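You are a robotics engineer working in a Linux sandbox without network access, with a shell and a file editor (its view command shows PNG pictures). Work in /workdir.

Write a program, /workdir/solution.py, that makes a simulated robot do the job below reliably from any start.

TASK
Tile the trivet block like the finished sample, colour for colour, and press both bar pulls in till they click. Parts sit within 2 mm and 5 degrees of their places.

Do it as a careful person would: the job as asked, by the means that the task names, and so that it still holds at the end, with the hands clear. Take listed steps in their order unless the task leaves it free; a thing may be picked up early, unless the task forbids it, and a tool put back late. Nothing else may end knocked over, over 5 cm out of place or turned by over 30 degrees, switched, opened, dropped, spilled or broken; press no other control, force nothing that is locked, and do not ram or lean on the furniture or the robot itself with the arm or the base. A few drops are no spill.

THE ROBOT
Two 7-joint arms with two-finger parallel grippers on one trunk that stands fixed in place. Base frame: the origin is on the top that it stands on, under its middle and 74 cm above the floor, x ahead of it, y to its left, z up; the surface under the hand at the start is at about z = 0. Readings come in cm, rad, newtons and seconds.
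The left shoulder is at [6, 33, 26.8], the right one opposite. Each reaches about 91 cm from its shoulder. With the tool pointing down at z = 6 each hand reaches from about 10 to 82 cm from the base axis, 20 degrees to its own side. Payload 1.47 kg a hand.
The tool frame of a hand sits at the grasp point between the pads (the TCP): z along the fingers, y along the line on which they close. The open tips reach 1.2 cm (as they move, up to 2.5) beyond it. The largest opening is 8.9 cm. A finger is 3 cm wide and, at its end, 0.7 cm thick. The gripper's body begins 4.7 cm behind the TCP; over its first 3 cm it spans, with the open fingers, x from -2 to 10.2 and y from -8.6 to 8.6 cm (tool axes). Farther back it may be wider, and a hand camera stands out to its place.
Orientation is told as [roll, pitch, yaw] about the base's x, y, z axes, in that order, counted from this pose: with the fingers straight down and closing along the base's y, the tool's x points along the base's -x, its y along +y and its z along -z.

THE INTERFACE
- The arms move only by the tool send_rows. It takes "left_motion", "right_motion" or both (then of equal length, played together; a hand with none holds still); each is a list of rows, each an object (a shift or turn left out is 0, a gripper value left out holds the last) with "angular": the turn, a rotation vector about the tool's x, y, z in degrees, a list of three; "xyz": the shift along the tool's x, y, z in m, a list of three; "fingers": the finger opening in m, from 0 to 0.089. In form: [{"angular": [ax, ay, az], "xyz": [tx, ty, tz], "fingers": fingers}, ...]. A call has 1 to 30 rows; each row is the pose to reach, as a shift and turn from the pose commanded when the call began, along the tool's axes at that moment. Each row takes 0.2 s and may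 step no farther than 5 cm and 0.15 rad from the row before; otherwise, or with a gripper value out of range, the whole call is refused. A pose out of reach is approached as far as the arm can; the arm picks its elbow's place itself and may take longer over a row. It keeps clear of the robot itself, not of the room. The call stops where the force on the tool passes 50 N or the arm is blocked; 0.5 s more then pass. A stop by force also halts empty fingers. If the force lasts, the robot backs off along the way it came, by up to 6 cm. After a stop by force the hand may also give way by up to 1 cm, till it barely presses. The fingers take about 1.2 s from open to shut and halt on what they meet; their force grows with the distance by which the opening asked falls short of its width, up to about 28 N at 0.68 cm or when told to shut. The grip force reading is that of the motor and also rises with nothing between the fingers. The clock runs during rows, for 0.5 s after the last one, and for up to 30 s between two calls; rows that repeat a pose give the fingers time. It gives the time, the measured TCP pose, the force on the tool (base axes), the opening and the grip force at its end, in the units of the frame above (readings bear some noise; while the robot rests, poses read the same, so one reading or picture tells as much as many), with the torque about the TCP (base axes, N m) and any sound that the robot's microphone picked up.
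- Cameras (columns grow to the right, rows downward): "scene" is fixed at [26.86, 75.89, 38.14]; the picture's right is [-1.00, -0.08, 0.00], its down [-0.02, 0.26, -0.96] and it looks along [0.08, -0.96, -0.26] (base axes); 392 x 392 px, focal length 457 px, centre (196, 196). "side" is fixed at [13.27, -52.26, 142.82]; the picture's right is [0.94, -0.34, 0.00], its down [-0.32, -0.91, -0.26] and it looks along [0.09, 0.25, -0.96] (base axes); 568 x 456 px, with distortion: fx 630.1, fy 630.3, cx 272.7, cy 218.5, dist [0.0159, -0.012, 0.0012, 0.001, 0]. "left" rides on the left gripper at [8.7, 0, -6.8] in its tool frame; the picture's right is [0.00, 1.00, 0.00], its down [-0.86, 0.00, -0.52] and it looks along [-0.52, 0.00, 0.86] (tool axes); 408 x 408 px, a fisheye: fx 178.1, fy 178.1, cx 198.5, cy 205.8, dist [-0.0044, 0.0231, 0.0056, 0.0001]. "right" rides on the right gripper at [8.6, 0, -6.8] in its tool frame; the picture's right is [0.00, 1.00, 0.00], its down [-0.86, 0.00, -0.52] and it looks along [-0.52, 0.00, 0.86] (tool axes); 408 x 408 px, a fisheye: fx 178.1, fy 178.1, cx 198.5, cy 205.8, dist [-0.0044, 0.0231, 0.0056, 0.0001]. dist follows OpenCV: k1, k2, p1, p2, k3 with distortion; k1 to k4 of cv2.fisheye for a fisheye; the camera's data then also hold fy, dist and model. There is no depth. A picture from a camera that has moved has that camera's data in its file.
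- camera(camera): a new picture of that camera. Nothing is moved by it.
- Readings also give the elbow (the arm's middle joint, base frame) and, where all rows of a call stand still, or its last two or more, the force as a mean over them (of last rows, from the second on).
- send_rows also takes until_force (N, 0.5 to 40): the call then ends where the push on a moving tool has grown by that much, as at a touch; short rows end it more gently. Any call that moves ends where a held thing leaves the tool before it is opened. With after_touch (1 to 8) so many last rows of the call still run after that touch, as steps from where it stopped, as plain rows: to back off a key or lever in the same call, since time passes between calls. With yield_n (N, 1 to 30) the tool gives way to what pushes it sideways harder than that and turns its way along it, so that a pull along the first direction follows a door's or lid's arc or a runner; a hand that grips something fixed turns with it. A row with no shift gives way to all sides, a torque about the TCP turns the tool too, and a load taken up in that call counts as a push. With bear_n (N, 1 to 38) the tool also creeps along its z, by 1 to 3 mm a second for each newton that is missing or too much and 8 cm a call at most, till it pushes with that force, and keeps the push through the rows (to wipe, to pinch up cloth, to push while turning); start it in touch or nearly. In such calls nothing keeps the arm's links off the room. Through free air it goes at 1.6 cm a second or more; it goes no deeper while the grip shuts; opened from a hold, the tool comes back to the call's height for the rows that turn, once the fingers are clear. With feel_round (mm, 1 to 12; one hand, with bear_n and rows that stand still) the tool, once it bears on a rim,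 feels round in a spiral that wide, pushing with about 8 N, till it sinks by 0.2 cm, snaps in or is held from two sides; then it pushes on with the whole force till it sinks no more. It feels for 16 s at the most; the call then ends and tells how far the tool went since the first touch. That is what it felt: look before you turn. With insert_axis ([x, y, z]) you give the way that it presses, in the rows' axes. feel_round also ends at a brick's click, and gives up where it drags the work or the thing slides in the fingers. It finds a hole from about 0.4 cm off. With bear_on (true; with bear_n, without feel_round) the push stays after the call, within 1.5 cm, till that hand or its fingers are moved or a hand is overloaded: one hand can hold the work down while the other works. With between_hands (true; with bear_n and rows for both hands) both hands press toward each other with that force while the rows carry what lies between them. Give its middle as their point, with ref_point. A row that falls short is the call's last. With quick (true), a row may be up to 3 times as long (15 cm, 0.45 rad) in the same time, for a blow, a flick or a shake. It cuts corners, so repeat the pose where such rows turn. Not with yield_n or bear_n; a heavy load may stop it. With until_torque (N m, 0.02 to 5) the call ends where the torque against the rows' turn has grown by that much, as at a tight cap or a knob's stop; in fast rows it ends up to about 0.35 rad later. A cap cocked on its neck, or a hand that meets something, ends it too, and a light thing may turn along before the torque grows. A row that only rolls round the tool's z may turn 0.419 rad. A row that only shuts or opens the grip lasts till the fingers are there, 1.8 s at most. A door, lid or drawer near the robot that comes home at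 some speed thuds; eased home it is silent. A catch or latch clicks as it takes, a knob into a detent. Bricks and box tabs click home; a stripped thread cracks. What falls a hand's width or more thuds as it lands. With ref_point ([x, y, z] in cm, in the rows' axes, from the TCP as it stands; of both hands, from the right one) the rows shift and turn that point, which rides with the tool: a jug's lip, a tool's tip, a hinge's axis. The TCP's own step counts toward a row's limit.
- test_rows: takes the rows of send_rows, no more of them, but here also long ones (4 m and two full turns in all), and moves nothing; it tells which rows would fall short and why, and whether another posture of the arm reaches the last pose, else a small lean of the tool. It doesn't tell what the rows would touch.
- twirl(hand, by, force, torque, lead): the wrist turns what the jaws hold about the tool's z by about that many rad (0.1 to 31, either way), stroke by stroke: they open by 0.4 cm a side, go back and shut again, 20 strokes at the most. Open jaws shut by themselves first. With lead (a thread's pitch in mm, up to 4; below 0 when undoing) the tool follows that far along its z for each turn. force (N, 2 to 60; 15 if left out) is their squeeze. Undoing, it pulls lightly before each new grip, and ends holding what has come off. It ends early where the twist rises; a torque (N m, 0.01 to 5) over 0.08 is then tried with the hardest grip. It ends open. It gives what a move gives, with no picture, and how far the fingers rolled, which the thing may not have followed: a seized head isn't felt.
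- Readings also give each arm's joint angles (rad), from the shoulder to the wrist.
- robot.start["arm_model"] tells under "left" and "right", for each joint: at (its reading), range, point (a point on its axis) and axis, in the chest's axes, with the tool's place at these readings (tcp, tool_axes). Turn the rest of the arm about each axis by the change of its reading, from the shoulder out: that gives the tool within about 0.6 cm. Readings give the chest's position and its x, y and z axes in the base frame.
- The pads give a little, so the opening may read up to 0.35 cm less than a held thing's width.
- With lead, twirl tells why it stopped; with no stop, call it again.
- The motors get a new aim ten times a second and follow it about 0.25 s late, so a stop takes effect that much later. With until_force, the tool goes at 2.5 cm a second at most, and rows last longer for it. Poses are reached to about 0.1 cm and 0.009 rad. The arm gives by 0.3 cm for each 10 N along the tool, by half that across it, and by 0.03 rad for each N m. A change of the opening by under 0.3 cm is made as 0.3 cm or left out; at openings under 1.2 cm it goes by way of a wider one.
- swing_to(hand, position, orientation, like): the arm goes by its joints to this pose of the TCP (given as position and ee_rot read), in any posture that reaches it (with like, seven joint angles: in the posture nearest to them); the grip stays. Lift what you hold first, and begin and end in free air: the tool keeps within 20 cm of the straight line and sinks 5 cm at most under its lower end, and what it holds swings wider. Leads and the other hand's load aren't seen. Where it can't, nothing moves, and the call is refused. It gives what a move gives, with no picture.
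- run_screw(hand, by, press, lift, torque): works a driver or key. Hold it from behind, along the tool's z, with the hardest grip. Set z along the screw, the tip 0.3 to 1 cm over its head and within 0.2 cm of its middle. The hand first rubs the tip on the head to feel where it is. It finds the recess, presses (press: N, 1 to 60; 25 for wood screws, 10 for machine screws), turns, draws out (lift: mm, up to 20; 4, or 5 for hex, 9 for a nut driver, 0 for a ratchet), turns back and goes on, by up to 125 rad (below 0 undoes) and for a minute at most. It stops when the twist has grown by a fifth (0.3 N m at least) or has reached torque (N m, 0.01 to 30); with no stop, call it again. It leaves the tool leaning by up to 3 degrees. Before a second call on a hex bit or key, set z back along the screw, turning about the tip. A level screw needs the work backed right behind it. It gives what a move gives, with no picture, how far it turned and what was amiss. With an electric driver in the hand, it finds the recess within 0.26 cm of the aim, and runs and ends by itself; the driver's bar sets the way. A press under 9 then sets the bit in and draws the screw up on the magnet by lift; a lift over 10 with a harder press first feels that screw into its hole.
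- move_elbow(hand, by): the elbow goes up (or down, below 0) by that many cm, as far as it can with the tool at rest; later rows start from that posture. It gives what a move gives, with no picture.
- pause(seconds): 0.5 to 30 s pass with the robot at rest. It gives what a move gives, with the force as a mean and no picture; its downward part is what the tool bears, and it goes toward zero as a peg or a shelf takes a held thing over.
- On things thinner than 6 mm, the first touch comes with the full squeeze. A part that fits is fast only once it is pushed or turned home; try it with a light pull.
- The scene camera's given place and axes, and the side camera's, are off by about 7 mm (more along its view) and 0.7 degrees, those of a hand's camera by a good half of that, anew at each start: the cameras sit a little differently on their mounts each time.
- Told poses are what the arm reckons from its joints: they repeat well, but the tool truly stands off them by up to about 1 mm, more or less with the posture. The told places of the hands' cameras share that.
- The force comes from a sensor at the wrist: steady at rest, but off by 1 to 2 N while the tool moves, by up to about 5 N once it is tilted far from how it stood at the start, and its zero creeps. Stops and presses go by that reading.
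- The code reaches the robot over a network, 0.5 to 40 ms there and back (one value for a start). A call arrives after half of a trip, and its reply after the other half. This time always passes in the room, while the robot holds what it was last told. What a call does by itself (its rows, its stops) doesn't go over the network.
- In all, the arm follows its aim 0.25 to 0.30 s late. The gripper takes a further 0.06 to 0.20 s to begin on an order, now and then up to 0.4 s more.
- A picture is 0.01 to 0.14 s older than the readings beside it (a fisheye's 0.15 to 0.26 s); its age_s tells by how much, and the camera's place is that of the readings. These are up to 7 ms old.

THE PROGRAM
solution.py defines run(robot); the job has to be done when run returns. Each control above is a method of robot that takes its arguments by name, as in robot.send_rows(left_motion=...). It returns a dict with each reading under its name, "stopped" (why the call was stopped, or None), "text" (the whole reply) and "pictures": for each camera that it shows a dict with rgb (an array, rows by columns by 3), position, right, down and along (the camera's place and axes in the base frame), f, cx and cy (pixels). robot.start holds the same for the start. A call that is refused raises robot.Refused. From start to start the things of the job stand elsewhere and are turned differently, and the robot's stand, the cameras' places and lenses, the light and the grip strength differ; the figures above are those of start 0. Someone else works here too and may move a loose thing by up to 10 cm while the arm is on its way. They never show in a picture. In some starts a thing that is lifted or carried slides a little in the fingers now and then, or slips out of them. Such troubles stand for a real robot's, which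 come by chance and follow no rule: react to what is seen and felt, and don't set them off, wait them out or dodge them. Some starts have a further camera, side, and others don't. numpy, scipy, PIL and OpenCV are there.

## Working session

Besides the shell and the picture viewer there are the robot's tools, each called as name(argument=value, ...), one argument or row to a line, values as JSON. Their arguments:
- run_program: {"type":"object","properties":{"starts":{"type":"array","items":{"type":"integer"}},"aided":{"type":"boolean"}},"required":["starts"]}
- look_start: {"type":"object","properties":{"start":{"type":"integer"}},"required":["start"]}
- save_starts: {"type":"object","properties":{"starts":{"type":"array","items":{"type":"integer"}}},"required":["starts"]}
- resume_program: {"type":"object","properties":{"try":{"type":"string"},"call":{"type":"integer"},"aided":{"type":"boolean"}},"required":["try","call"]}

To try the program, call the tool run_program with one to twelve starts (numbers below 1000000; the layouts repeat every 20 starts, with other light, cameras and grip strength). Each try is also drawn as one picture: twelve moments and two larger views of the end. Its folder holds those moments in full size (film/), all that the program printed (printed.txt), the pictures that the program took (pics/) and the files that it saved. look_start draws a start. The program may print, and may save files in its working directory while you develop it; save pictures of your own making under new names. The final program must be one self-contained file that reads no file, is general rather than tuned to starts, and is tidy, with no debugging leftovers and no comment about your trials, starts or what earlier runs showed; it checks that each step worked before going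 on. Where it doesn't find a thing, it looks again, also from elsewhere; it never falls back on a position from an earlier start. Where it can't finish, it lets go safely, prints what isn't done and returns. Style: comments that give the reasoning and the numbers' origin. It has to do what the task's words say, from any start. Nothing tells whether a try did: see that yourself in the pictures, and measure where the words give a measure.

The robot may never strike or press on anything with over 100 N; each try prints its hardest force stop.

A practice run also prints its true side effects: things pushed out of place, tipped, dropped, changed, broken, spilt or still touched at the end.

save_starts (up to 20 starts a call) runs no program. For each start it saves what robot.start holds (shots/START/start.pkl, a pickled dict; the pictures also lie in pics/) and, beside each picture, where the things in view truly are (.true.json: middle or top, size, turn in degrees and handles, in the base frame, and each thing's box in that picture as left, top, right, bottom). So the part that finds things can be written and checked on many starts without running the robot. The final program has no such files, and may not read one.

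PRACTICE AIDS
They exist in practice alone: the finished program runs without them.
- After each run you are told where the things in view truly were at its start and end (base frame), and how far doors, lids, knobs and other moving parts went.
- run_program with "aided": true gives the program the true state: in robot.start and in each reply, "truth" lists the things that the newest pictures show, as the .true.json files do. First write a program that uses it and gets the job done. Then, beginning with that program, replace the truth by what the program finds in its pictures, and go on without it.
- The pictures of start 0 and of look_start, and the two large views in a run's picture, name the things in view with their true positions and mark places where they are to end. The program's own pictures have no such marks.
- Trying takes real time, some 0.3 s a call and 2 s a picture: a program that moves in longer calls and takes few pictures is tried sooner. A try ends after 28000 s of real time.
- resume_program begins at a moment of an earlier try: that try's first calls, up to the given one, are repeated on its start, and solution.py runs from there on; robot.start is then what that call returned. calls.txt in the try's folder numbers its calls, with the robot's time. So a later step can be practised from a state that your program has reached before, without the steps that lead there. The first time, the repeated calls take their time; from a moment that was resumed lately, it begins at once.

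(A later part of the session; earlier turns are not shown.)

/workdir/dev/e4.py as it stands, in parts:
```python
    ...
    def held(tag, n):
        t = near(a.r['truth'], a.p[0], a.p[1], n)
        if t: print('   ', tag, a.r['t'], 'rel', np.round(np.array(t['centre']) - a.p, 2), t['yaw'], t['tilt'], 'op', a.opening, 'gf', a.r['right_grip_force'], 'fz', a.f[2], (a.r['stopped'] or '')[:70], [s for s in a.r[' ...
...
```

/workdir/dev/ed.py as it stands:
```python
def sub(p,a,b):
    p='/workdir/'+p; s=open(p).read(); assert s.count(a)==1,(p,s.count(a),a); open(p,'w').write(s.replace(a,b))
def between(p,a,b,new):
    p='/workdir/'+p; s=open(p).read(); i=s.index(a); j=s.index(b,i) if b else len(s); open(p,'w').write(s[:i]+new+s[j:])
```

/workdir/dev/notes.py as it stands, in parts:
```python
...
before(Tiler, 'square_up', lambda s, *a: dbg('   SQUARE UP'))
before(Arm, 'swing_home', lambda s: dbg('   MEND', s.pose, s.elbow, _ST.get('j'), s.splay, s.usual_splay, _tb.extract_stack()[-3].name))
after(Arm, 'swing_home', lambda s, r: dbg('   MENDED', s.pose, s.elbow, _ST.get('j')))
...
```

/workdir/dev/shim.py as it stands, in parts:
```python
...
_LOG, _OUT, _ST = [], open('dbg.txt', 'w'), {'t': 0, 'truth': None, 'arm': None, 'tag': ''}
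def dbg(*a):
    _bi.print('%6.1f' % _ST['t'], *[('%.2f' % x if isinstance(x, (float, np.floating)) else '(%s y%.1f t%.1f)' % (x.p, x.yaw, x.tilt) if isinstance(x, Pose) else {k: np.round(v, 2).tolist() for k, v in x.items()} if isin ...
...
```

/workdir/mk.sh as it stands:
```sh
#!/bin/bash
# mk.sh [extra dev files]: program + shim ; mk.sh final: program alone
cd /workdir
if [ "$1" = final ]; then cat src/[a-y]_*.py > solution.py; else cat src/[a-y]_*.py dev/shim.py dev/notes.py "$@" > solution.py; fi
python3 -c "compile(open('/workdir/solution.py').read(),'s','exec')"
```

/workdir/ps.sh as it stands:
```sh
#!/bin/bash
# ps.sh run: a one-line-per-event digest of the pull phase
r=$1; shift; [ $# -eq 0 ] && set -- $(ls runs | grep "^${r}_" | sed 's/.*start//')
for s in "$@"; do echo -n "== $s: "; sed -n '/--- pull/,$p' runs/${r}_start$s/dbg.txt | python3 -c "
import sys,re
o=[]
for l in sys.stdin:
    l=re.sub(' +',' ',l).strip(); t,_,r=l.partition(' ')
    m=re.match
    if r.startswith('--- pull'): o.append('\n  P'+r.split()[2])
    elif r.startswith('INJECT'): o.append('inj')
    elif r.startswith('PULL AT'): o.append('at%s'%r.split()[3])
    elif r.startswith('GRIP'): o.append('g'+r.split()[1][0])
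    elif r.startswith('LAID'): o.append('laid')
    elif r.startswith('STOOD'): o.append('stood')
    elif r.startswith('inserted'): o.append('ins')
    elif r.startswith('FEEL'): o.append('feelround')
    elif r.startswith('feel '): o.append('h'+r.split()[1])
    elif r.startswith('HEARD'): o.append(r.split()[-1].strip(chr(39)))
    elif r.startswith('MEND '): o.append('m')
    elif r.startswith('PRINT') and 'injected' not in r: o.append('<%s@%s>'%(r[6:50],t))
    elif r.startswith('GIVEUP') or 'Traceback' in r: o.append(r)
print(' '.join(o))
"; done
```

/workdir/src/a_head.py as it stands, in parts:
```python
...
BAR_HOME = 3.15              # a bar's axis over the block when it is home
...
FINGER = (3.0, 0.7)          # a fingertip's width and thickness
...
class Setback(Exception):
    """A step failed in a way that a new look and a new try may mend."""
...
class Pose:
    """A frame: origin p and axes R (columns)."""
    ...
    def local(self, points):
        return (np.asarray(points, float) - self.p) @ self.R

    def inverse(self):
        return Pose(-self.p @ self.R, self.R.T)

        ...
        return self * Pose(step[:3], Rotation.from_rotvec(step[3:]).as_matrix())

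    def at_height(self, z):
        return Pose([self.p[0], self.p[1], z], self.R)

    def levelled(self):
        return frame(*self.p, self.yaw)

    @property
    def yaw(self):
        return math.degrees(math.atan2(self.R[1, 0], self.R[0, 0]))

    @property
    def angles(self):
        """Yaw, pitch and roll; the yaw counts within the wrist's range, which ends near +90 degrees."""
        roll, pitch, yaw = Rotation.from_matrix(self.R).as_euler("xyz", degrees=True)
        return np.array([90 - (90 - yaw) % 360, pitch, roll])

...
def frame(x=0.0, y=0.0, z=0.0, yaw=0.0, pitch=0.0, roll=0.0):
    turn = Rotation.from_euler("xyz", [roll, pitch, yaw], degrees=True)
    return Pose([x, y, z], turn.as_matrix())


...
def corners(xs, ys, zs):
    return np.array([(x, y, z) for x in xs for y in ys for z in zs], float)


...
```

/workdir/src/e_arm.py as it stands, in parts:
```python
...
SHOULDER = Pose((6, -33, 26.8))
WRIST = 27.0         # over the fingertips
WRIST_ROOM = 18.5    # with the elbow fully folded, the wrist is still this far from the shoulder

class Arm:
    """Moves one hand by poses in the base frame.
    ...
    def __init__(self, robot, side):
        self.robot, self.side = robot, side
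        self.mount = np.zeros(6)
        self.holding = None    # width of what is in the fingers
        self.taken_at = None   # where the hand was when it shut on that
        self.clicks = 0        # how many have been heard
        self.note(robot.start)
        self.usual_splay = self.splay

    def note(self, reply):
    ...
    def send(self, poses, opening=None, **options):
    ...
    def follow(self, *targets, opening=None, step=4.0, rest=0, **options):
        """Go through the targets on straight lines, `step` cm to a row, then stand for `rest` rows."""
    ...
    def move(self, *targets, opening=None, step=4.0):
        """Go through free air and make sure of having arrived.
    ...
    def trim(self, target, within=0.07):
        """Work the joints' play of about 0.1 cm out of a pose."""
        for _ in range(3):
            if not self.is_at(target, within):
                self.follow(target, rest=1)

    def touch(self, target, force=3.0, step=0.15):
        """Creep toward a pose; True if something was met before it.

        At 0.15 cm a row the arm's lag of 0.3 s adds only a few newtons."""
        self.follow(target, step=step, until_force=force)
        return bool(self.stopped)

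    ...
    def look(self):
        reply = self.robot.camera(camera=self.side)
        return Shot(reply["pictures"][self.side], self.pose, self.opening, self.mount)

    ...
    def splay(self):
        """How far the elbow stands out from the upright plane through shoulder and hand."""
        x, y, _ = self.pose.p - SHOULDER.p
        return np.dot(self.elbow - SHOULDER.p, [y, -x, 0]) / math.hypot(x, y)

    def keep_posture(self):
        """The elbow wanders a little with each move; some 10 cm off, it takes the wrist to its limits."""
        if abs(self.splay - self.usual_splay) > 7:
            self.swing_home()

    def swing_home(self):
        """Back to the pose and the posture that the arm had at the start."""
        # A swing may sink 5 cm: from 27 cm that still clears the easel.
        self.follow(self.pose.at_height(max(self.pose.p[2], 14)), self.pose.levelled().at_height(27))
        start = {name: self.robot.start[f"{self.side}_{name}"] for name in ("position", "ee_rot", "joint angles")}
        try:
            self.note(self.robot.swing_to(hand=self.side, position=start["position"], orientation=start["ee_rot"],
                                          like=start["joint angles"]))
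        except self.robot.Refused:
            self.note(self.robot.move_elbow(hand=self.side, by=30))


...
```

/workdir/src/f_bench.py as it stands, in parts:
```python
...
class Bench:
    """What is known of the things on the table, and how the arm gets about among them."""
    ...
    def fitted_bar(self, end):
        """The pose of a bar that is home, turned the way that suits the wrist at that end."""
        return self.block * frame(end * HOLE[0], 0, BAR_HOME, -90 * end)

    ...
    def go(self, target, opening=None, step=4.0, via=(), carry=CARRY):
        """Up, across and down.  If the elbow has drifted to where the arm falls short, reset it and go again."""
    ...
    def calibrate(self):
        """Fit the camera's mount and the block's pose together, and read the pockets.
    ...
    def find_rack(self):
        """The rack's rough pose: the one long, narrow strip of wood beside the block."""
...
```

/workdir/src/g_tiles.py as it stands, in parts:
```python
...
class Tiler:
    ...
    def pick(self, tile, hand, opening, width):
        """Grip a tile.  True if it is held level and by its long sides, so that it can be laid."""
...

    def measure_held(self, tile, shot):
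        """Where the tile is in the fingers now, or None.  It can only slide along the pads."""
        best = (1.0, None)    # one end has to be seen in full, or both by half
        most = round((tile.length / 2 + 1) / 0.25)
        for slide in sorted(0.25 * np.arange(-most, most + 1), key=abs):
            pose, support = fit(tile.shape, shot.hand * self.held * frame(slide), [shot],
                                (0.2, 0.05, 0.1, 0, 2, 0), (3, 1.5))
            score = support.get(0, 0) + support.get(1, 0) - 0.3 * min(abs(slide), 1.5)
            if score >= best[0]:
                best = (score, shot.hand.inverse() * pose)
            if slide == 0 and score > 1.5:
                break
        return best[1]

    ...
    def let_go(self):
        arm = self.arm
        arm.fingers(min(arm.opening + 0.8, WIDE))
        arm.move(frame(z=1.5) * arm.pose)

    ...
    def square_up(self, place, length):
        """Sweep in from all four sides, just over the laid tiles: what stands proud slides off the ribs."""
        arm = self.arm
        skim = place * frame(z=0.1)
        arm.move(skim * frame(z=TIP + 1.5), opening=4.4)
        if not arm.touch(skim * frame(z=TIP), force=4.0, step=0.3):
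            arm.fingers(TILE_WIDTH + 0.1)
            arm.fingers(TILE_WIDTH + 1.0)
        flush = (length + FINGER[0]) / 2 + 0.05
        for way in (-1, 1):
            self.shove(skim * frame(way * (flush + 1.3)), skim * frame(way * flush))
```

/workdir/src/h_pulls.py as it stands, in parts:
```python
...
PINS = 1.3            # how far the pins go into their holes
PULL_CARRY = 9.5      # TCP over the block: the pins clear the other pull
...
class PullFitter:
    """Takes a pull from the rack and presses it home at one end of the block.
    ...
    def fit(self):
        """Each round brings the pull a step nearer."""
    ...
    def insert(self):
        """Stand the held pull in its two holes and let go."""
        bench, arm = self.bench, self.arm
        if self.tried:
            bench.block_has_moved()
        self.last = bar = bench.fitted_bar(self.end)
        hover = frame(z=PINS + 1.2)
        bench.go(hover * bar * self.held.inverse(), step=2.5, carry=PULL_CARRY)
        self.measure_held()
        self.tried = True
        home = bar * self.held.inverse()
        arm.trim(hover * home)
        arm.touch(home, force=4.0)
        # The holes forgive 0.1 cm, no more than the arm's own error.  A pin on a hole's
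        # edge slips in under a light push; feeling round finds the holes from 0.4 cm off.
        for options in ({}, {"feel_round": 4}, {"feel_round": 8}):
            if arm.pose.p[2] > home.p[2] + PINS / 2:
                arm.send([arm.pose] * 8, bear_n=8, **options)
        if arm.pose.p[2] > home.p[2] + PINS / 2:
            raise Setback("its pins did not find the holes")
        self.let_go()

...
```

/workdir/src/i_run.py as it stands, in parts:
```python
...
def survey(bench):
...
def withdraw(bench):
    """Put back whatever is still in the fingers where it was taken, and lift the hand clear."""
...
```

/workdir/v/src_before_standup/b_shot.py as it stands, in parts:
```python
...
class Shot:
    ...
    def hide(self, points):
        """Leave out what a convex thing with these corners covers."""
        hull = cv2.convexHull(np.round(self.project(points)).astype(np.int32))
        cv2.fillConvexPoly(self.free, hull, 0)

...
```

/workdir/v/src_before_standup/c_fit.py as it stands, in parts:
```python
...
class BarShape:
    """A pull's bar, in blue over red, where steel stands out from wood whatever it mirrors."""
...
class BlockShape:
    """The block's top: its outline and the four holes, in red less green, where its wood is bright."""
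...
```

```bash
cd /workdir && awk '$1>105 && $1<235' runs/028_start162/dbg.txt | cut -c1-170
```

```text
 106.0    feel 0.02
 106.0 --- the tile of row 3, units 5 to 6 [44. 48. 71.] [44. 45. 55.] ([ 40.29 -52.31   1.82] y-91.7 t0.0) call 63
 109.7    sight True 20 ([ 40.31 -52.28   1.82] y-91.0 t0.0) err [-0.09  0.02 -0.08] dyaw 0.0 tilt 0
 114.6    pick True ([ 0.02  0.   -2.09] y0.0 t0.0) 3.80 2.20 err [-0.    0.02 -0.08] dyaw 0.1 tilt 0
 119.4    held 21 ([ 0.15 -0.   -2.03] y0.0 t1.3) err [-0.12  0.11 -0.11] dyaw 0.7 tilt 1 prior err [-0.12  0.24 -0.17] dyaw 0.7 tilt 1
 119.4    blockcheck [-0.  0.] 0.04
 124.8    let_go ([ 26.91 -22.75   7.29] y-90.2 t0.4) over block 3.47 [0.0, -0.1, 0.4]
 130.1    feel 0.48
 130.1    SQUARE UP
 153.8    feel 0.45
 153.8 PRINT the tile of row 3, units 5 to 6: it does not sit in its pocket
 153.8    MEND ([ 26.98 -22.82   7.77] y-90.3 t0.2) [-13.8, -16.41, 41.59] [ 2.6  1.1 -2.   3.   1.1  1.2 -1.9] -23.57 3.68 new
 158.9    MENDED ([ 37.4  -11.56  29.98] y0.1 t0.2) [4.3, -38.5, 56.0] [ 1.  -0.4 -0.3  2.2 -0.1  1.3 -2.4]
 167.7      round 24 2.60 -0.00 0.54 ([ 2.91 -0.08  1.12] y0.1 t6.6)
 183.0      round 27 2.91 -0.08 0.59 ([ 2.77 -0.06  1.21] y0.2 t6.4)
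 183.0    SEARCH 27 ([ 2.77 -0.06  1.21] y0.2 t6.4)  err [-0.16  0.01 -0.07] dyaw -0.0 tilt 6
 197.1    feel 0.38
 197.1    SQUARE UP
 221.0    feel 0.02
 221.0 --- the tile of row 3, units 7 to 8 [84. 78. 80.] [86. 77. 68.] ([ 29.3  -52.25   1.82] y-91.3 t0.0) call 125
 224.2    sight True 28 ([ 29.31 -52.18   1.82] y-91.2 t0.0) err [-0.09  0.02 -0.08] dyaw -0.2 tilt 0
 229.2    pick True ([-0.01  0.   -2.02] y0.0 t0.0) 3.80 2.20 err [-0.    0.03 -0.08] dyaw 0.6 tilt 0
 233.2    held 29 ([ 0.03 -0.   -2.04] y0.0 t1.3) err [-0.02 -0.09 -0.13] dyaw -0.0 tilt 0 prior err [-0.02 -0.05 -0.11] dyaw -0.0 tilt 0
 233.2    blockcheck [ 0.02 -0.02] 0.03
```

```bash
cd /workdir && awk '$1>120 && $1<200' runs/028_start172/dbg.txt | cut -c1-170; echo; awk '$1>490 && $1<560' runs/028_start172/dbg.txt | cut -c1-170
```

```text
 124.0    let_go ([ 27.06 -16.84   6.98] y-89.7 t0.3) over block 3.15 [0.0, 0.0, -0.1]
 130.3    feel -0.01
 130.3 --- the tile of row 3, units 5 to 6 [53. 54. 76.] [53. 51. 60.] ([ 40.93 -52.66   1.83] y-90.5 t0.0) call 77
 133.9    sight True 23 ([ 40.91 -52.71   1.83] y-90.9 t0.0) err [ 0.01  0.09 -0.07] dyaw 0.1 tilt 0
 138.6    pick True ([-0.06  0.   -2.04] y0.0 t0.0) 3.80 2.20 err [ 0.02  0.09 -0.07] dyaw 0.2 tilt 0
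 140.5    STOPPED stopped in row 7 (right hand): the held thing left the tool; the commanded pose is now the measured one
 140.5 PRINT the tile of row 3, units 5 to 6: it slipped out of the fingers
 145.2    SEARCH 26 ([28.32 10.42 -2.  ] y-1.8 t0.0)  err [ 0.05  0.06 -0.07] dyaw -0.5 tilt 0
 145.2    NO GRIP
 145.2 --- the tile of row 3, units 7 to 8 [108.  94.  92.] [116.  97.  82.] ([40.4  11.5   1.83] y-88.7 t0.0) call 89
 145.2    MEND ([ 31.29 -56.26  13.78] y-89.6 t0.4) [-3.3, -38.61, 54.51] [ 0.2 -0.5 -0.9  2.6 -0.5  0.9 -2. ] 10.42 2.84 new
 154.6    MENDED ([ 37.44 -11.83  30.87] y0.1 t0.1) [3.48, -37.81, 56.11] [ 0.9 -0.4 -0.2  2.2 -0.1  1.3 -2.5]
 158.9    sight True 27 ([40.34 11.57  1.83] y-88.8 t0.0) err [ 5.44  0.17 -0.07] dyaw 2.2 tilt 0
 164.3    pick True ([ 0.01  0.   -1.98] y0.0 t0.0) 3.80 2.20 err [ 5.48  0.15 -0.1 ] dyaw 2.2 tilt 0
 170.1    held 28 ([ 0.14 -0.   -1.97] y0.0 t0.5) err [-10.47  20.31   4.56] dyaw 1.7 tilt 0 prior err [-10.47  20.44   4.55] dyaw 1.7 tilt 0
 170.1    blockcheck [ 0.01 -0.04] -0.03
 175.9    let_go ([ 27.21 -28.46   6.87] y-89.4 t0.0) over block 3.04 [0.0, -0.1, 0.7]
 181.9    feel 0.00
 181.9 --- the tile of row 1, units 1 to 3 [50. 55. 81.] [54. 55. 68.] ([ 29.83 -43.37   1.83] y-91.7 t0.0) call 106
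 184.3    sight True 29 ([ 29.82 -43.38   1.83] y-91.8 t0.0) err [ 0.02  0.02 -0.07] dyaw 0.2 tilt 0
 189.3    pick True ([ 0.03  0.   -2.09] y0.0 t0.0) 3.80 2.20 err [ 0.04  0.02 -0.08] dyaw 0.1 tilt 0
 194.2    held 30 ([ 0.16  0.03 -2.13] y0.0 t0.7) err [-0.01 -0.05 -0.16] dyaw 0.5 tilt 1 prior err [-0.04  0.08 -0.12] dyaw 0.5 tilt 1
 194.2    blockcheck [ 0.01 -0.02] 0.00
 198.9    let_go ([ 21.89 -14.11   7.09] y-89.5 t0.1) over block 3.26 [-0.2, -0.4, -0.3]

 491.2    feel 0.01
 491.2 --- the tile of row 3, units 5 to 6 [53. 54. 76.] [53. 51. 60.] ([ 37.75 -48.94   1.83] y-91.5 t0.0) call 293
 493.9    sight True 59 ([ 37.79 -48.94   1.83] y-90.5 t0.0) err [-0.01  0.06 -0.07] dyaw 0.5 tilt 0
 498.9    pick True ([ 0.05  0.   -2.03] y0.0 t0.0) 3.80 2.20 err [ 0.06  0.05 -0.06] dyaw -0.3 tilt 0
 500.8    STOPPED stopped in row 7 (right hand): the held thing left the tool; the commanded pose is now the measured one
 500.8 PRINT the tile of row 3, units 5 to 6: it slipped out of the fingers
 500.8    MEND ([ 32.94 -42.82   9.57] y-89.9 t0.1) [-3.91, -41.5, 53.59] [ 0.4 -0.6 -0.8  2.8 -0.6  0.8 -1.5] 11.38 2.84 new
 504.6    MENDED ([ 37.29 -11.58  30.87] y0.4 t0.2) [3.81, -38.0, 56.1] [ 0.9 -0.4 -0.3  2.1 -0.1  1.3 -2.5]
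 511.3    SEARCH 62 ([25.42  7.52 -2.  ] y14.7 t0.0)  err [ 0.04  0.14 -0.07] dyaw 0.1 tilt 0
 521.1    pick True ([-0.05  0.   -2.05] y0.0 t0.0) 3.80 2.20 err [ 0.02  0.11 -0.08] dyaw 0.3 tilt 0
 525.3    held 63 ([ 0.09  0.   -2.07] y0.0 t1.8) err [-0.04 -0.09 -0.12] dyaw 0.4 tilt 0 prior err [-0.04  0.05 -0.11] dyaw 0.4 tilt 0
 525.3    blockcheck [ 0.01 -0.02] -0.03
 530.6    let_go ([ 27.19 -23.23   7.41] y-89.6 t0.3) over block 3.58 [-0.5, -3.1, 5.4]
 536.5    feel 0.01
 543.0 doubtful []
```

```bash
cd /workdir && cat > /tmp/e.py <<'EOF'
from ed import *
A,E,F,G,H='src/a_head.py','src/e_arm.py','src/f_bench.py','src/g_tiles.py','src/h_pulls.py'
sub(E,'''        self.usual_splay = self.splay
''','')
between(E,'    @property\n    def splay(self):','    def swing_home(self):','''    def keep_posture(self):
        """The elbow wanders with the moves.  Far off its usual place, the arm is less exact and the wrist jams."""
        x, y, _ = self.pose.p - SHOULDER.p
        outboard = np.dot(self.elbow - SHOULDER.p, [y, -x, 0]) / math.hypot(x, y)
        if abs(outboard - ELBOW_OUT) > 10:
            self.swing_home()

''')
sub(E,'''WRIST_ROOM = 18.5 ''','''ELBOW_OUT = 7.0      # at ease, the elbow stands this far outboard of the line from shoulder to hand
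WRIST_ROOM = 18.5 ''')
sub('dev/notes.py',", s.splay, s.usual_splay, _tb.extract_stack()[-3].name)",", _tb.extract_stack()[-4].name)")
sub(G,'''        flush = (length + FINGER[0]) / 2 + 0.05
''','''        flush = (length + FINGER[0]) / 2 - 0.1    # once the tile has dropped in, the tips pass over it
''')
between(H,'        # The holes forgive 0.1 cm','    def measure_held','''        # The holes forgive 0.1 cm, no more than the arm's own error.  A pin on a hole's edge slips in
        # under a light push.  Feeling round finds the holes from farther off, but leaves the hand leaning.
        pins = self.held * frame(z=-BAR_HOME)
        for spiral in (0, 4, 0, 8, 0, None):
            if arm.pose.p[2] < home.p[2] + 0.45:    # the pins slide in freely, all but the last 0.2 cm
                return self.let_go()
            if spiral:
                arm.send([arm.pose] * 8, bear_n=8, feel_round=spiral)
            elif spiral == 0:
                arm.send([Pose(arm.pose(pins.p), bar.R) * pins.inverse()] * 8, bear_n=8)
        raise Setback("its pins did not find the holes")

''')
EOF
cd dev && PYTHONPATH=. python3 /tmp/e.py; cd ..; sed -n '/    def insert/,/    def measure_held/p' src/h_pulls.py
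```

```text
    def insert(self):
        """Stand the held pull in its two holes and let go."""
        bench, arm = self.bench, self.arm
        if self.tried:
            bench.block_has_moved()
        self.last = bar = bench.fitted_bar(self.end)
        hover = frame(z=PINS + 1.2)
        bench.go(hover * bar * self.held.inverse(), step=2.5, carry=PULL_CARRY)
        self.measure_held()
        self.tried = True
        home = bar * self.held.inverse()
        arm.trim(hover * home)
        arm.touch(home, force=4.0)
        # The holes forgive 0.1 cm, no more than the arm's own error.  A pin on a hole's edge slips in
        # under a light push.  Feeling round finds the holes from farther off, but leaves the hand leaning.
        pins = self.held * frame(z=-BAR_HOME)
        for spiral in (0, 4, 0, 8, 0, None):
            if arm.pose.p[2] < home.p[2] + 0.45:    # the pins slide in freely, all but the last 0.2 cm
                return self.let_go()
            if spiral:
                arm.send([arm.pose] * 8, bear_n=8, feel_round=spiral)
            elif spiral == 0:
                arm.send([Pose(arm.pose(pins.p), bar.R) * pins.inverse()] * 8, bear_n=8)
        raise Setback("its pins did not find the holes")

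    def measure_held(self):
```

```bash
cd /workdir && cat > /tmp/e.py <<'EOF'
from ed import *
H='src/h_pulls.py'
between(H,'        # The holes forgive 0.1 cm','    def measure_held','''        pins = self.held * frame(z=-BAR_HOME)

        def is_down():
            return arm.pose.p[2] < home.p[2] + 0.45    # the pins slide in freely, all but the last 0.2 cm

        # The holes forgive 0.1 cm, no more than the arm's own error.  A pin on a hole's edge slips in under
        # a light, upright push.  Feeling round finds the holes from farther off, but may leave the hand leaning.
        for spiral in (0, 4, 8):
            if spiral and not is_down():
                arm.send([arm.pose] * 8, bear_n=8, feel_round=spiral)
            if not is_down():
                arm.send([Pose(arm.pose(pins.p), bar.R) * pins.inverse()] * 8, bear_n=8)
        if not is_down():
            raise Setback("its pins did not find the holes")
        self.let_go()

''')
EOF
cd dev && PYTHONPATH=. python3 /tmp/e.py; cd ..
cat > dev/x4.py <<'EOF'

# pulls only (no tiles), with an aiming error put in at the holes
_RNG = None
_insert = PullFitter.insert
def _insert2(self):
    b = self.bench; keep = b.block
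    if not self.tried:
        a, r = _RNG.uniform(0, 6.28), _RNG.uniform(0.15, 0.55)
        b.block = frame(r * np.cos(a), r * np.sin(a)) * keep; dbg('   AIM OFF', r * np.cos(a), r * np.sin(a))
        try: return _insert(self)
        finally: b.block = keep
    return _insert(self)
PullFitter.insert = _insert2
def experiment(robot):
    global _RNG
    _RNG = np.random.default_rng(int(np.asarray(robot.start['pictures']['right']['rgb']).sum()))
    bench = Bench(robot); left = Arm(robot, 'left'); left.follow(frame(30, 42, max(left.pose.p[2], 30)))
    survey(bench); _ST['tile'] = bench.pockets[0].tile
    try:
        for end in (-1, 1):
            PullFitter(bench, end).fit()
    except GiveUp as e: dbg('GIVEUP', e)
    withdraw(bench)
EOF
./mk.sh dev/x4.py
```

```text
(no output)
```

run_program(
  starts=[171,162,178,179,180,181],
  aided=true,
)

```text
start 171: the program ran to its end; ended at 199 s after 138 calls; force stops 0; side effects: none; picture: runs/029_start171/film.png
truly, at the start (base frame, cm): trivet block middle [27.2, -20.7, 2.6], turned -90.0 degrees; long tile middle [24.1, -44.7, 1.4], turned -89.0 degrees; square tile middle [24.1, -54.1, 1.4], turned -90.0 degrees; long tile middle [24.2, 3.3, 1.4], turned -92.0 degrees; square tile middle [24.3, 12.7, 1.4], turned -90.0 degrees; medium tile middle [29.6, -43.4, 1.4], turned -92.0 degrees; short tile middle [29.6, -52.8, 1.4], turned -91.0 degrees; medium tile middle [29.7, 2.0, 1.4], turned -88.0 degrees; short tile middle [29.7, 11.4, 1.4], turned -90.0 degrees; medium tile middle [35.1, -43.5, 1.4], turned -88.0 degrees; short tile middle [35.1, -52.9, 1.4], turned -92.0 degrees; medium tile middle [35.2, 1.9, 1.4], turned -89.0 degrees; short tile middle [35.2, 11.3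, 1.4], turned -91.0 degrees; medium tile middle [40.6, -43.5, 1.4], turned -88.0 degrees; short tile middle [40.6, -52.9, 1.4], turned -91.0 degrees; medium tile middle [40.7, 1.9, 1.4], turned -92.0 degrees
truly, at the end (base frame, cm): trivet block middle [27.2, -20.7, 2.6], turned -90.0 degrees; long tile middle [24.1, -44.7, 1.4], turned -89.0 degrees; square tile middle [24.1, -54.1, 1.4], turned -90.0 degrees; long tile middle [24.2, 3.3, 1.4], turned -92.0 degrees; square tile middle [24.3, 12.7, 1.4], turned -90.0 degrees; medium tile middle [29.6, -43.4, 1.4], turned -92.0 degrees; short tile middle [29.6, -52.8, 1.4], turned -91.0 degrees; medium tile middle [29.7, 2.0, 1.4], turned -88.0 degrees; short tile middle [29.8, 11.4, 1.4], turned -90.0 degrees; medium tile middle [35.1, -43.5, 1.4], turned -88.0 degrees; short tile middle [35.1, -52.9, 1.4], turned -92.0 degrees; medium tile middle [35.2, 1.9, 1.4], turned -89.0 degrees; short tile middle [35.3, 11.3, 1.4], turned -91.0 degrees; medium tile middle [40.6, -43.5, 1.4], turned -88.0 degrees; short tile middle [40.6, -52.9, 1.4], turned -91.0 degrees; medium tile middle [40.7, 1.9, 1.4], turned -92.0 degrees

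start 162: the program ran to its end; ended at 195 s after 133 calls; force stops 0; side effects: none; picture: runs/029_start162/film.png
truly, at the start (base frame, cm): trivet block middle [27.0, -20.1, 2.6], turned -90.0 degrees; long tile middle [23.9, -44.1, 1.4], turned -89.0 degrees; square tile middle [23.9, -53.5, 1.4], turned -90.0 degrees; long tile middle [24.1, 3.9, 1.4], turned -92.0 degrees; square tile middle [24.2, 13.3, 1.4], turned -90.0 degrees; medium tile middle [29.4, -42.8, 1.4], turned -92.0 degrees; short tile middle [29.4, -52.2, 1.4], turned -91.0 degrees; medium tile middle [29.6, 2.6, 1.4], turned -88.0 degrees; short tile middle [29.6, 12.0, 1.4], turned -90.0 degrees; medium tile middle [34.9, -42.8, 1.4], turned -88.0 degrees; short tile middle [34.9, -52.2, 1.4], turned -92.0 degrees; medium tile middle [35.1, 2.6, 1.4], turned -89.0 degrees; short tile middle [35.1, 12.0, 1.4], turned -91.0 degrees; medium tile middle [40.4, -42.9, 1.4], turned -88.0 degrees; short tile middle [40.4, -52.3, 1.4], turned -91.0 degrees; medium tile middle [40.6, 2.5, 1.4], turned -92.0 degrees
truly, at the end (base frame, cm): trivet block middle [27.0, -20.1, 2.6], turned -90.0 degrees; long tile middle [23.9, -44.1, 1.4], turned -89.0 degrees; square tile middle [23.9, -53.5, 1.4], turned -90.0 degrees; long tile middle [24.1, 3.9, 1.4], turned -92.0 degrees; square tile middle [24.2, 13.3, 1.4], turned -90.0 degrees; medium tile middle [29.4, -42.8, 1.4], turned -92.0 degrees; short tile middle [29.4, -52.2, 1.4], turned -91.0 degrees; medium tile middle [29.6, 2.6, 1.4], turned -88.0 degrees; short tile middle [29.7, 12.0, 1.4], turned -90.0 degrees; medium tile middle [34.9, -42.8, 1.4], turned -88.0 degrees; short tile middle [34.9, -52.2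, 1.4], turned -92.0 degrees; medium tile middle [35.1, 2.6, 1.4], turned -89.0 degrees; short tile middle [35.2, 12.0, 1.4], turned -91.0 degrees; medium tile middle [40.4, -42.9, 1.4], turned -88.0 degrees; short tile middle [40.4, -52.3, 1.4], turned -91.0 degrees; medium tile middle [40.6, 2.5, 1.4], turned -92.0 degrees

start 178: the program ran to its end; ended at 824 s after 481 calls; force stops 0; side effects: none; picture: runs/029_start178/film.png
truly, at the start (base frame, cm): trivet block middle [27.5, -22.0, 2.6], turned -90.0 degrees; long tile middle [24.5, -46.0, 1.4], turned -89.0 degrees; square tile middle [24.5, -55.4, 1.4], turned -90.0 degrees; long tile middle [24.5, 2.0, 1.4], turned -92.0 degrees; square tile middle [24.5, 11.4, 1.4], turned -90.0 degrees; medium tile middle [30.0, -44.7, 1.4], turned -92.0 degrees; short tile middle [30.0, -54.1, 1.4], turned -91.0 degrees; medium tile middle [30.0, 0.7, 1.4], turned -88.0 degrees; short tile middle [30.0, 10.1, 1.4], turned -90.0 degrees; medium tile middle [35.5, -44.7, 1.4], turned -88.0 degrees; short tile middle [35.5, -54.1, 1.4], turned -92.0 degrees; medium tile middle [35.5, 0.7, 1.4], turned -89.0 degrees; short tile middle [35.5, 10.1, 1.4], turned -91.0 degrees; medium tile middle [41.0, -44.7, 1.4], turned -88.0 degrees; short tile middle [41.0, -54.1, 1.4], turned -91.0 degrees; medium tile middle [41.0, 0.7, 1.4], turned -92.0 degrees
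truly, at the end (base frame, cm): trivet block middle [27.5, -22.0, 2.6], turned -90.0 degrees; long tile middle [24.5, -46.0, 1.4], turned -89.0 degrees; square tile middle [24.5, -55.4, 1.4], turned -90.0 degrees; long tile middle [24.5, 2.0, 1.4], turned -92.0 degrees; square tile middle [24.5, 11.4, 1.4], turned -90.0 degrees; medium tile middle [30.0, -44.7, 1.4], turned -92.0 degrees; short tile middle [30.0, -54.1, 1.4], turned -91.0 degrees; medium tile middle [29.8, 0.8, 1.4], turned -89.0 degrees; short tile middle [30.0, 10.1, 1.4], turned -90.0 degrees; medium tile middle [35.5, -44.7, 1.4], turned -88.0 degrees; short tile middle [35.5, -54.1, 1.4], turned -92.0 degrees; medium tile middle [35.5, 0.7, 1.4], turned -89.0 degrees; short tile middle [35.5, 10.1, 1.4], turned -91.0 degrees; medium tile middle [41.0, -44.7, 1.4], turned -88.0 degrees; short tile middle [41.0, -54.1, 1.4], turned -91.0 degrees; medium tile middle [41.0, 0.7, 1.4], turned -92.0 degrees

start 179: the program ran to its end; ended at 625 s after 416 calls; force stops 0; side effects: none; picture: runs/029_start179/film.png
truly, at the start (base frame, cm): trivet block middle [27.5, -22.0, 2.6], turned -90.0 degrees; long tile middle [24.5, -46.0, 1.4], turned -89.0 degrees; square tile middle [24.5, -55.4, 1.4], turned -90.0 degrees; long tile middle [24.5, 2.0, 1.4], turned -92.0 degrees; square tile middle [24.5, 11.4, 1.4], turned -90.0 degrees; medium tile middle [30.0, -44.7, 1.4], turned -92.0 degrees; short tile middle [30.0, -54.1, 1.4], turned -91.0 degrees; medium tile middle [30.0, 0.7, 1.4], turned -88.0 degrees; short tile middle [30.0, 10.1, 1.4], turned -90.0 degrees; medium tile middle [35.5, -44.7, 1.4], turned -88.0 degrees; short tile middle [35.5, -54.1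, 1.4], turned -92.0 degrees; medium tile middle [35.5, 0.7, 1.4], turned -89.0 degrees; short tile middle [35.5, 10.1, 1.4], turned -91.0 degrees; medium tile middle [41.0, -44.7, 1.4], turned -88.0 degrees; short tile middle [41.0, -54.1, 1.4], turned -91.0 degrees; medium tile middle [41.0, 0.7, 1.4], turned -92.0 degrees
truly, at the end (base frame, cm): trivet block middle [27.5, -22.1, 2.6], turned -90.0 degrees; long tile middle [24.5, -46.0, 1.4], turned -89.0 degrees; square tile middle [24.5, -55.4, 1.4], turned -90.0 degrees; long tile middle [24.5, 2.0, 1.4], turned -92.0 degrees; square tile middle [24.5, 11.4, 1.4], turned -90.0 degrees; medium tile middle [30.0, -44.7, 1.4], turned -92.0 degrees; short tile middle [30.0, -54.1, 1.4], turned -91.0 degrees; medium tile middle [30.0, 0.7, 1.4], turned -89.0 degrees; short tile middle [30.0, 10.1, 1.4], turned -90.0 degrees; medium tile middle [35.5, -44.7, 1.4], turned -88.0 degrees; short tile middle [35.5, -54.1, 1.4], turned -92.0 degrees; medium tile middle [35.5, 0.7, 1.4], turned -89.0 degrees; short tile middle [35.5, 10.1, 1.4], turned -91.0 degrees; medium tile middle [41.0, -44.7, 1.4], turned -88.0 degrees; short tile middle [41.0, -54.1, 1.4], turned -91.0 degrees; medium tile middle [41.0, 0.7, 1.4], turned -92.0 degrees

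start 180: the program ran to its end; ended at 889 s after 494 calls; force stops 0; side effects: none; picture: runs/029_start180/film.png
truly, at the start (base frame, cm): trivet block middle [27.5, -22.0, 2.6], turned -90.0 degrees; long tile middle [24.5, -46.0, 1.4], turned -89.0 degrees; square tile middle [24.5, -55.4, 1.4], turned -90.0 degrees; long tile middle [24.5, 2.0, 1.4], turned -92.0 degrees; square tile middle [24.5, 11.4, 1.4], turned -90.0 degrees; medium tile middle [30.0, -44.7, 1.4], turned -92.0 degrees; short tile middle [30.0, -54.1, 1.4], turned -91.0 degrees; medium tile middle [30.0, 0.7, 1.4], turned -88.0 degrees; short tile middle [30.0, 10.1, 1.4], turned -90.0 degrees; medium tile middle [35.5, -44.7, 1.4], turned -88.0 degrees; short tile middle [35.5, -54.1, 1.4], turned -92.0 degrees; medium tile middle [35.5, 0.7, 1.4], turned -89.0 degrees; short tile middle [35.5, 10.1, 1.4], turned -91.0 degrees; medium tile middle [41.0, -44.7, 1.4], turned -88.0 degrees; short tile middle [41.0, -54.1, 1.4], turned -91.0 degrees; medium tile middle [41.0, 0.7, 1.4], turned -92.0 degrees
truly, at the end (base frame, cm): trivet block middle [27.5, -22.0, 2.6], turned -90.0 degrees; long tile middle [24.1, -45.9, 1.4], turned -93.0 degrees; square tile middle [24.5, -55.4, 1.4], turned -90.0 degrees; long tile middle [24.5, 2.0, 1.4], turned -92.0 degrees; square tile middle [24.5, 11.4, 1.4], turned -90.0 degrees; medium tile middle [30.0, -44.7, 1.4], turned -92.0 degrees; short tile middle [30.3, -54.1, 1.4], turned -96.0 degrees; medium tile middle [30.0, 0.7, 1.4], turned -88.0 degrees; short tile middle [30.0, 10.1, 1.4], turned -90.0 degrees; medium tile middle [35.5, -44.7, 1.4], turned -88.0 degrees; short tile middle [35.5, -54.1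, 1.4], turned -92.0 degrees; medium tile middle [35.5, 0.7, 1.4], turned -89.0 degrees; short tile middle [35.5, 10.1, 1.4], turned -91.0 degrees; medium tile middle [41.0, -44.7, 1.4], turned -88.0 degrees; short tile middle [41.0, -54.1, 1.4], turned -91.0 degrees; medium tile middle [41.0, 0.7, 1.4], turned -92.0 degrees

start 181: the program ran to its end; ended at 960 s after 539 calls; force stops 0; side effects: none; picture: runs/029_start181/film.png
truly, at the start (base frame, cm): trivet block middle [27.5, -22.0, 2.6], turned -90.0 degrees; long tile middle [24.5, -46.0, 1.4], turned -89.0 degrees; square tile middle [24.5, -55.4, 1.4], turned -90.0 degrees; long tile middle [24.5, 2.0, 1.4], turned -92.0 degrees; square tile middle [24.5, 11.4, 1.4], turned -90.0 degrees; medium tile middle [30.0, -44.7, 1.4], turned -92.0 degrees; short tile middle [30.0, -54.1, 1.4], turned -91.0 degrees; medium tile middle [30.0, 0.7, 1.4], turned -88.0 degrees; short tile middle [30.0, 10.1, 1.4], turned -90.0 degrees; medium tile middle [35.5, -44.7, 1.4], turned -88.0 degrees; short tile middle [35.5, -54.1, 1.4], turned -92.0 degrees; medium tile middle [35.5, 0.7, 1.4], turned -89.0 degrees; short tile middle [35.5, 10.1, 1.4], turned -91.0 degrees; medium tile middle [41.0, -44.7, 1.4], turned -88.0 degrees; short tile middle [41.0, -54.1, 1.4], turned -91.0 degrees; medium tile middle [41.0, 0.7, 1.4], turned -92.0 degrees
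truly, at the end (base frame, cm): trivet block middle [27.4, -21.9, 2.6], turned -89.0 degrees; long tile middle [24.5, -46.0, 1.4], turned -89.0 degrees; square tile middle [24.5, -55.4, 1.4], turned -90.0 degrees; long tile middle [24.5, 2.0, 1.4], turned -92.0 degrees; square tile middle [24.5, 11.4, 1.4], turned -90.0 degrees; medium tile middle [29.7, -44.1, 1.4], turned -94.0 degrees; short tile middle [30.0, -54.1, 1.4], turned -91.0 degrees; medium tile middle [30.0, 0.7, 1.4], turned -88.0 degrees; short tile middle [30.0, 10.1, 1.4], turned -90.0 degrees; medium tile middle [35.6, -44.7, 1.4], turned -87.0 degrees; short tile middle [35.5, -54.1, 1.4], turned -92.0 degrees; medium tile middle [35.5, 0.7, 1.4], turned -89.0 degrees; short tile middle [35.5, 10.1, 1.4], turned -91.0 degrees; medium tile middle [41.0, -44.7, 1.4], turned -88.0 degrees; short tile middle [41.0, -54.1, 1.4], turned -91.0 degrees; medium tile middle [41.0, 0.7, 1.4], turned -92.0 degrees
```

```bash
cd /workdir && for s in 171 162 178 179 180 181; do echo == $s; sed -n '/--- pull/,$p' runs/029_start$s/dbg.txt | grep "AIM\|--- pull\|bar touch\|FEEL\|bear {'bear_n': 8\|inserted\|feel \|PRINT\|GIVEUP" | sed "s/\['t.*first touch//; s/stopped in row 8 (right hand)//; s/  */ /g; s/{'bear_n': 8, 'feel_round': /{fr/; s/{'bear_n': 8}//" | cut -c1-110 | head -${N:-24}; done; ./ps.sh 029 | cut -c1-700
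```

```text
== 171
 76.5 --- pull -1 call 60
 90.0 AIM OFF -0.05 0.23
 99.9 bar touch ([27.07 -7.51 9.81] y0.1 t0.3) 1.28
 102.1 bear  ([27.11 -7.45 9.8 ] y-0.4 t0.3) [1.4, -1.5, 6.2]
 108.6 FEEL : [0.08, -0.28, -1.18]', ': it sank and bears again, or is held from two sides; the commanded pose
 108.6 bear {fr4} ([27.19 -7.72 8.65] y-0.2 t1.7) [-0.1, -0.7, 1.2]
 110.9 inserted ([ 0.04 -0. -1.5 ] y-0.0 t0.0)
 118.9 feel 0.21
 133.2 feel 0.09
 153.3 --- pull 1 call 114
 166.2 AIM OFF -0.01 -0.16
 175.9 bar touch ([ 27.21 -33.73 8.71] y180.0 t0.3) 0.18
 178.2 inserted ([ 0.07 -0. -1.47] y-0.0 t0.0)
 186.0 feel 0.16
 197.0 feel 0.05
== 162
 78.5 --- pull -1 call 60
 89.0 AIM OFF -0.30 0.26
 96.0 bar touch ([26.68 -7.07 9.79] y-0.3 t0.2) 1.33
 98.2 bear  ([26.71 -7.03 9.75] y-0.2 t0.2) [-0.5, -1.6, 7.6]
 103.5 FEEL : [0.27, -0.06, -1.14]', ': it sank and bears again, or is held from two sides; the commanded pose
 103.5 bear {fr4} ([26.99 -7.08 8.6 ] y0.6 t1.9) [0.0, -0.8, 0.7]
 105.9 inserted ([ 0.02 0. -1.51] y-0.0 t0.0)
 114.1 feel 0.25
 125.0 feel 0.10
 146.1 --- pull 1 call 107
 161.1 AIM OFF -0.31 -0.10
 170.4 bar touch ([ 26.65 -33.25 9.72] y179.3 t0.4) 1.26
 172.6 bear  ([ 26.75 -33.2 8.65] y179.9 t0.4) [0.4, 1.2, 6.2]
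 175.8 inserted ([ 0.02 0. -1.45] y0.0 t0.0)
 183.7 feel 0.26
 192.8 feel 0.15
== 178
 76.8 --- pull -1 call 60
 89.6 AIM OFF 0.54 0.07
 96.6 bar touch ([27.94 -8.94 9.78] y-0.1 t0.2) 1.28
 98.8 bear  ([27.97 -8.9 9.78] y0.4 t0.5) [-1.5, -0.7, 5.8]
 115.6 FEEL : [-0.84, -0.16, -0.39]']
 115.6 bear {fr4} ([27.14 -9.06 9.4 ] y-1.8 t0.8) [5.4, 0.9, 8.3]
 117.7 bear  ([27.13 -9. 9.37] y0.1 t0.3) [4.8, 3.1, 5.8]
 134.5 FEEL : [-0.53, -0.22, -0.69]']
 134.5 bear {fr8} ([26.58 -9.21 8.66] y-0.8 t0.4) [6.5, 3.3, 5.3]
 138.4 inserted ([ 0.12 -0. -1.5 ] y-0.0 t0.0)
 148.4 feel -inf
 182.4 bar touch ([ 32.56 -49.02 4.7 ] y-150.0 t2.8) -3.80
 822.2 GIVEUP a pull could not be fitted
== 179
 73.2 --- pull -1 call 60
 86.1 AIM OFF 0.32 -0.23
 96.2 bar touch ([27.79 -9.38 9.77] y0.0 t0.5) 1.27
 98.3 bear  ([27.82 -9.26 9.76] y0.3 t0.2) [-1.1, -1.3, 8.5]
 115.1 FEEL : [-0.68, 0.14, -0.6]']
 115.1 bear {fr4} ([27.11 -9.1 9.15] y-3.7 t0.6) [0.5, -0.4, 5.2]
 117.2 bear  ([27.12 -9.14 8.99] y0.4 t0.3) [-0.8, 0.5, 6.0]
 126.3 FEEL : [-0.14, 0.71, -0.65]', ': it sank and bears again, or is held from two sides; the commanded pose
 126.3 bear {fr8} ([26.99 -8.44 8.34] y-1.2 t1.0) [-0.1, 1.6, -0.5]
 128.6 inserted ([ 0.03 -0. -1.48] y-0.0 t0.0)
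 138.5 feel -inf
 622.8 GIVEUP a pull could not be fitted
== 180
 73.0 --- pull -1 call 60
 86.8 AIM OFF -0.50 -0.11
 88.6 PRINT a pull: it slipped out of the fingers
 130.0 bar touch ([ 26.88 -50.61 3.93] y-99.3 t22.5) -4.58
 237.1 bar touch ([ 29.44 -37.01 8.31] y-180.0 t90.2) 1.30
 290.3 bar touch ([ 32.24 -47.79 6.38] y-165.3 t34.8) -2.13
 362.2 bar touch ([ 33.21 -47.71 4.68] y-150.3 t21.0) -3.83
 463.6 bar touch ([ 35.08 -48.34 4.78] y-147.8 t21.0) -3.73
 594.8 bar touch ([ 35.06 -48.27 4.78] y-147.9 t21.1) -3.73
 823.4 bar touch ([ 35.07 -48.25 4.75] y-148.0 t21.0) -3.76
 887.6 GIVEUP a pull could not be fitted
== 181
 72.7 --- pull -1 call 60
 86.5 AIM OFF 0.12 -0.13
 94.5 bar touch ([27.49 -9.12 9.79] y0.1 t0.2) 1.29
 96.7 bear  ([27.43 -9.16 9.35] y0.1 t0.3) [-1.8, 0.3, -0.2]
 114.5 FEEL : [-0.45, 0.52, -0.47]']
 114.5 bear {fr4} ([27.03 -8.62 8.27] y-1.3 t1.1) [-3.5, -5.5, 8.1]
 117.7 inserted ([ 0.1 0. -1.57] y0.0 t0.0)
 125.6 feel 0.19
 134.5 feel 0.07
 155.2 --- pull 1 call 108
 172.2 AIM OFF -0.25 -0.47
 180.3 bar touch ([ 27.33 -35.25 9.77] y-179.8 t0.2) 1.27
 182.4 bear  ([ 27.35 -35.35 9.73] y179.8 t0.3) [-0.3, -0.5, 5.8]
 199.2 FEEL : [0.05, -0.43, -0.42]']
 199.2 bear {fr4} ([ 27.4 -35.78 9.32] y175.8 t0.2) [2.7, -0.1, 5.2]
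 201.3 bear  ([ 27.36 -35.77 9.29] y179.8 t0.2) [-3.7, 0.5, 9.9]
 212.0 FEEL : [0.15, -0.26, -1.36]', ': it sank and bears again, or is held from two sides; the commanded pose
 212.0 bear {fr8} ([ 27.52 -36.03 7.94] y179.9 t2.1) [-0.3, 0.1, 0.5]
 214.3 inserted ([-0.01 0. -1.49] y0.0 t0.0)
 224.4 feel -inf
 251.8 bar touch ([ 36.5 -52.57 4.75] y-105.1 t2.7) -3.75
 350.5 bar touch ([ 29.56 -36.9 8.28] y179.9 t89.9) 1.28
 400.0 bar touch ([ 32.38 -48.42 4.52] y-150.3 t15.0) -3.98
 958.7 GIVEUP a pull could not be fitted
== 162: 
  P-1 feelround ins h0.25 snap h0.10 
  P1 m ins h0.26 snap h0.15
== 171: 
  P-1 m feelround ins h0.21 snap h0.09 
  P1 m ins h0.16 snap h0.05
== 178: 
  P-1 m feelround feelround ins h-inf at0.80 gT laid at0.76 m gF at0.76 m gF at0.77 m gF at0.76 m gF at0.76 m gF at0.75 m gF at0.76 m gF at0.76 m gF at0.77 m gF at0.76 m gF at0.76 m gF at0.76 m gF at0.76 m gF at0.76 m gF at0.77 m gF at0.76 m gF at0.76 m gF at0.75 m gF at0.76 m gF at0.77 m gF at0.76 m gF at0.76 m gF GIVEUP a pull could not be fitted
== 179: 
  P-1 feelround feelround ins h-inf at0.78 gF at0.76 gF at0.77 gF at0.79 gF at0.79 gF at0.79 gF at0.79 gF at0.78 gF at0.78 gF at0.79 gF at0.78 gF at0.79 gF at0.78 gF at0.77 gF at0.79 gF at0.79 gF at0.77 gF at0.78 gF at0.78 gF at0.79 gF at0.78 gF at0.78 gF at0.78 gF GIVEUP a pull could not be fitted
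== 180: 
  P-1 m <a pull: it slipped out of the fingers@88.6> at0.52 at0.56 gT laid m at0.77 m gF at0.76 m gF at0.76 m gT stood m at0.68 at0.70 gT laid at0.79 m gF at0.78 gT laid at0.75 m gF at0.75 m gF at0.75 gT laid m at0.75 m gF at0.76 m gF at0.75 m gF at0.75 gT laid m at0.75 m gF at0.74 m gF at0.75 m gF at0.76 m gF at0.75 m gF at0.75 m gF at0.75 gT laid m at0.75 m gF at0.75 m gF GIVEUP a pull could not be fitted
== 181: 
  P-1 m feelround ins h0.19 snap h0.07 
  P1 m feelround feelround ins h-inf at0.77 gT laid at0.72 m gF at0.72 m gF at0.72 m gT stood m at0.75 at0.76 gT laid at0.72 m gF at0.71 m gF at0.72 m gF at0.71 m gF at0.70 m gF at0.72 m gF at0.71 m gF at0.71 m gF at0.71 m gF at0.71 m gF at0.71 m gF at0.71 m gF at0.72 m gF at0.71 m gF at0.72 m gF at0.71 m gF at0.72 m gF at0.72 m gF GIVEUP a pull could not be fitted
```

```bash
cd /workdir && cat > dev/x5.py <<'EOF'

# pulls only: map where the pins go in
def _insert2(self):
    bench, arm = self.bench, self.arm
    self.last = bar = bench.fitted_bar(self.end)
    hover = frame(z=PINS + 1.2)
    bench.go(hover * bar * self.held.inverse(), step=2.5, carry=PULL_CARRY)
    h0 = self.held
    shot = arm.look()
    seen, support = fit(BarShape(), shot.hand * self.held, [shot], (0.3, 0.05, 0, 0, 0, 0), (5, 2.5, 1.5))
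    slide = shot.hand.local(seen.p)[0] - self.held.p[0]
    shot.hide(seen(corners((-7, 7), (-0.8, 0.8), (0.6, -BAR_HOME - PINS))))
    bs, bsup = fit(BlockShape(), bench.block, [shot], (0.2, 0.2, 0, 0, 0, 0.5), (4, 2))
    dbg('MAP0', self.end, 'slide', slide, support.get(1, 0), 'block', (bs(bench.block.local(shot.hand.p)) - shot.hand.p)[:2], bs.yaw - bench.block.yaw, 'pic', shot.index)
    home = bar * self.held.inverse()
    def peck(dx, dy):
        t = frame(dx, dy) * home
        arm.move(frame(z=PINS + 0.35) * t); arm.trim(frame(z=PINS + 0.35) * t, 0.04)
        at = arm.pose.p - home.p
        arm.touch(frame(z=0.55) * t, force=2.5, step=0.1)
        z = arm.pose.p[2] - home.p[2]
        dbg('MAP', self.end, at[0], at[1], z, arm.force)
        arm.move(arm.pose.at_height(home.p[2] + PINS + 0.35))
        return z < 0.8, at
    good = [at for ok, at in (peck(dx, 0) for dx in np.arange(-0.3, 0.31, 0.06)) if ok]
    if not good: good = [at for ok, at in (peck(dx, dy) for dy in (-0.13, 0.13) for dx in np.arange(-0.24, 0.25, 0.12)) if ok]
    cx = np.mean(good, 0)[0] if good else 0
    g2 = [at for ok, at in (peck(cx, dy) for dy in np.arange(-0.3, 0.31, 0.06)) if ok]
    cy = np.mean(g2, 0)[1] if g2 else 0
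    dbg('MAPSUM', self.end, 'cx', cx, len(good), 'cy', cy, len(g2))
    peck(cx, cy); arm.touch(frame(cx, cy) * home, force=4.0); self.let_go()
PullFitter.insert = _insert2
def experiment(robot):
    bench = Bench(robot); left = Arm(robot, 'left'); left.follow(frame(30, 42, max(left.pose.p[2], 30)))
    bench.calibrate(); bench.find_rack(); bench.tiles = lambda but=None: []
    bench.easel = frame(55, -20, 19)
    looks = bench.looks
    for end in (-1, 1):
        bench.looks = lambda v: []
        f = PullFitter(bench, end); bench.looks = looks
        try:
            if f.pick(): f.insert()
        except Setback as e: dbg('SETBACK', e)
        bench.pulls_home.add(end)
    withdraw(bench)
EOF
./mk.sh dev/x5.py
```

```text
(no output)
```

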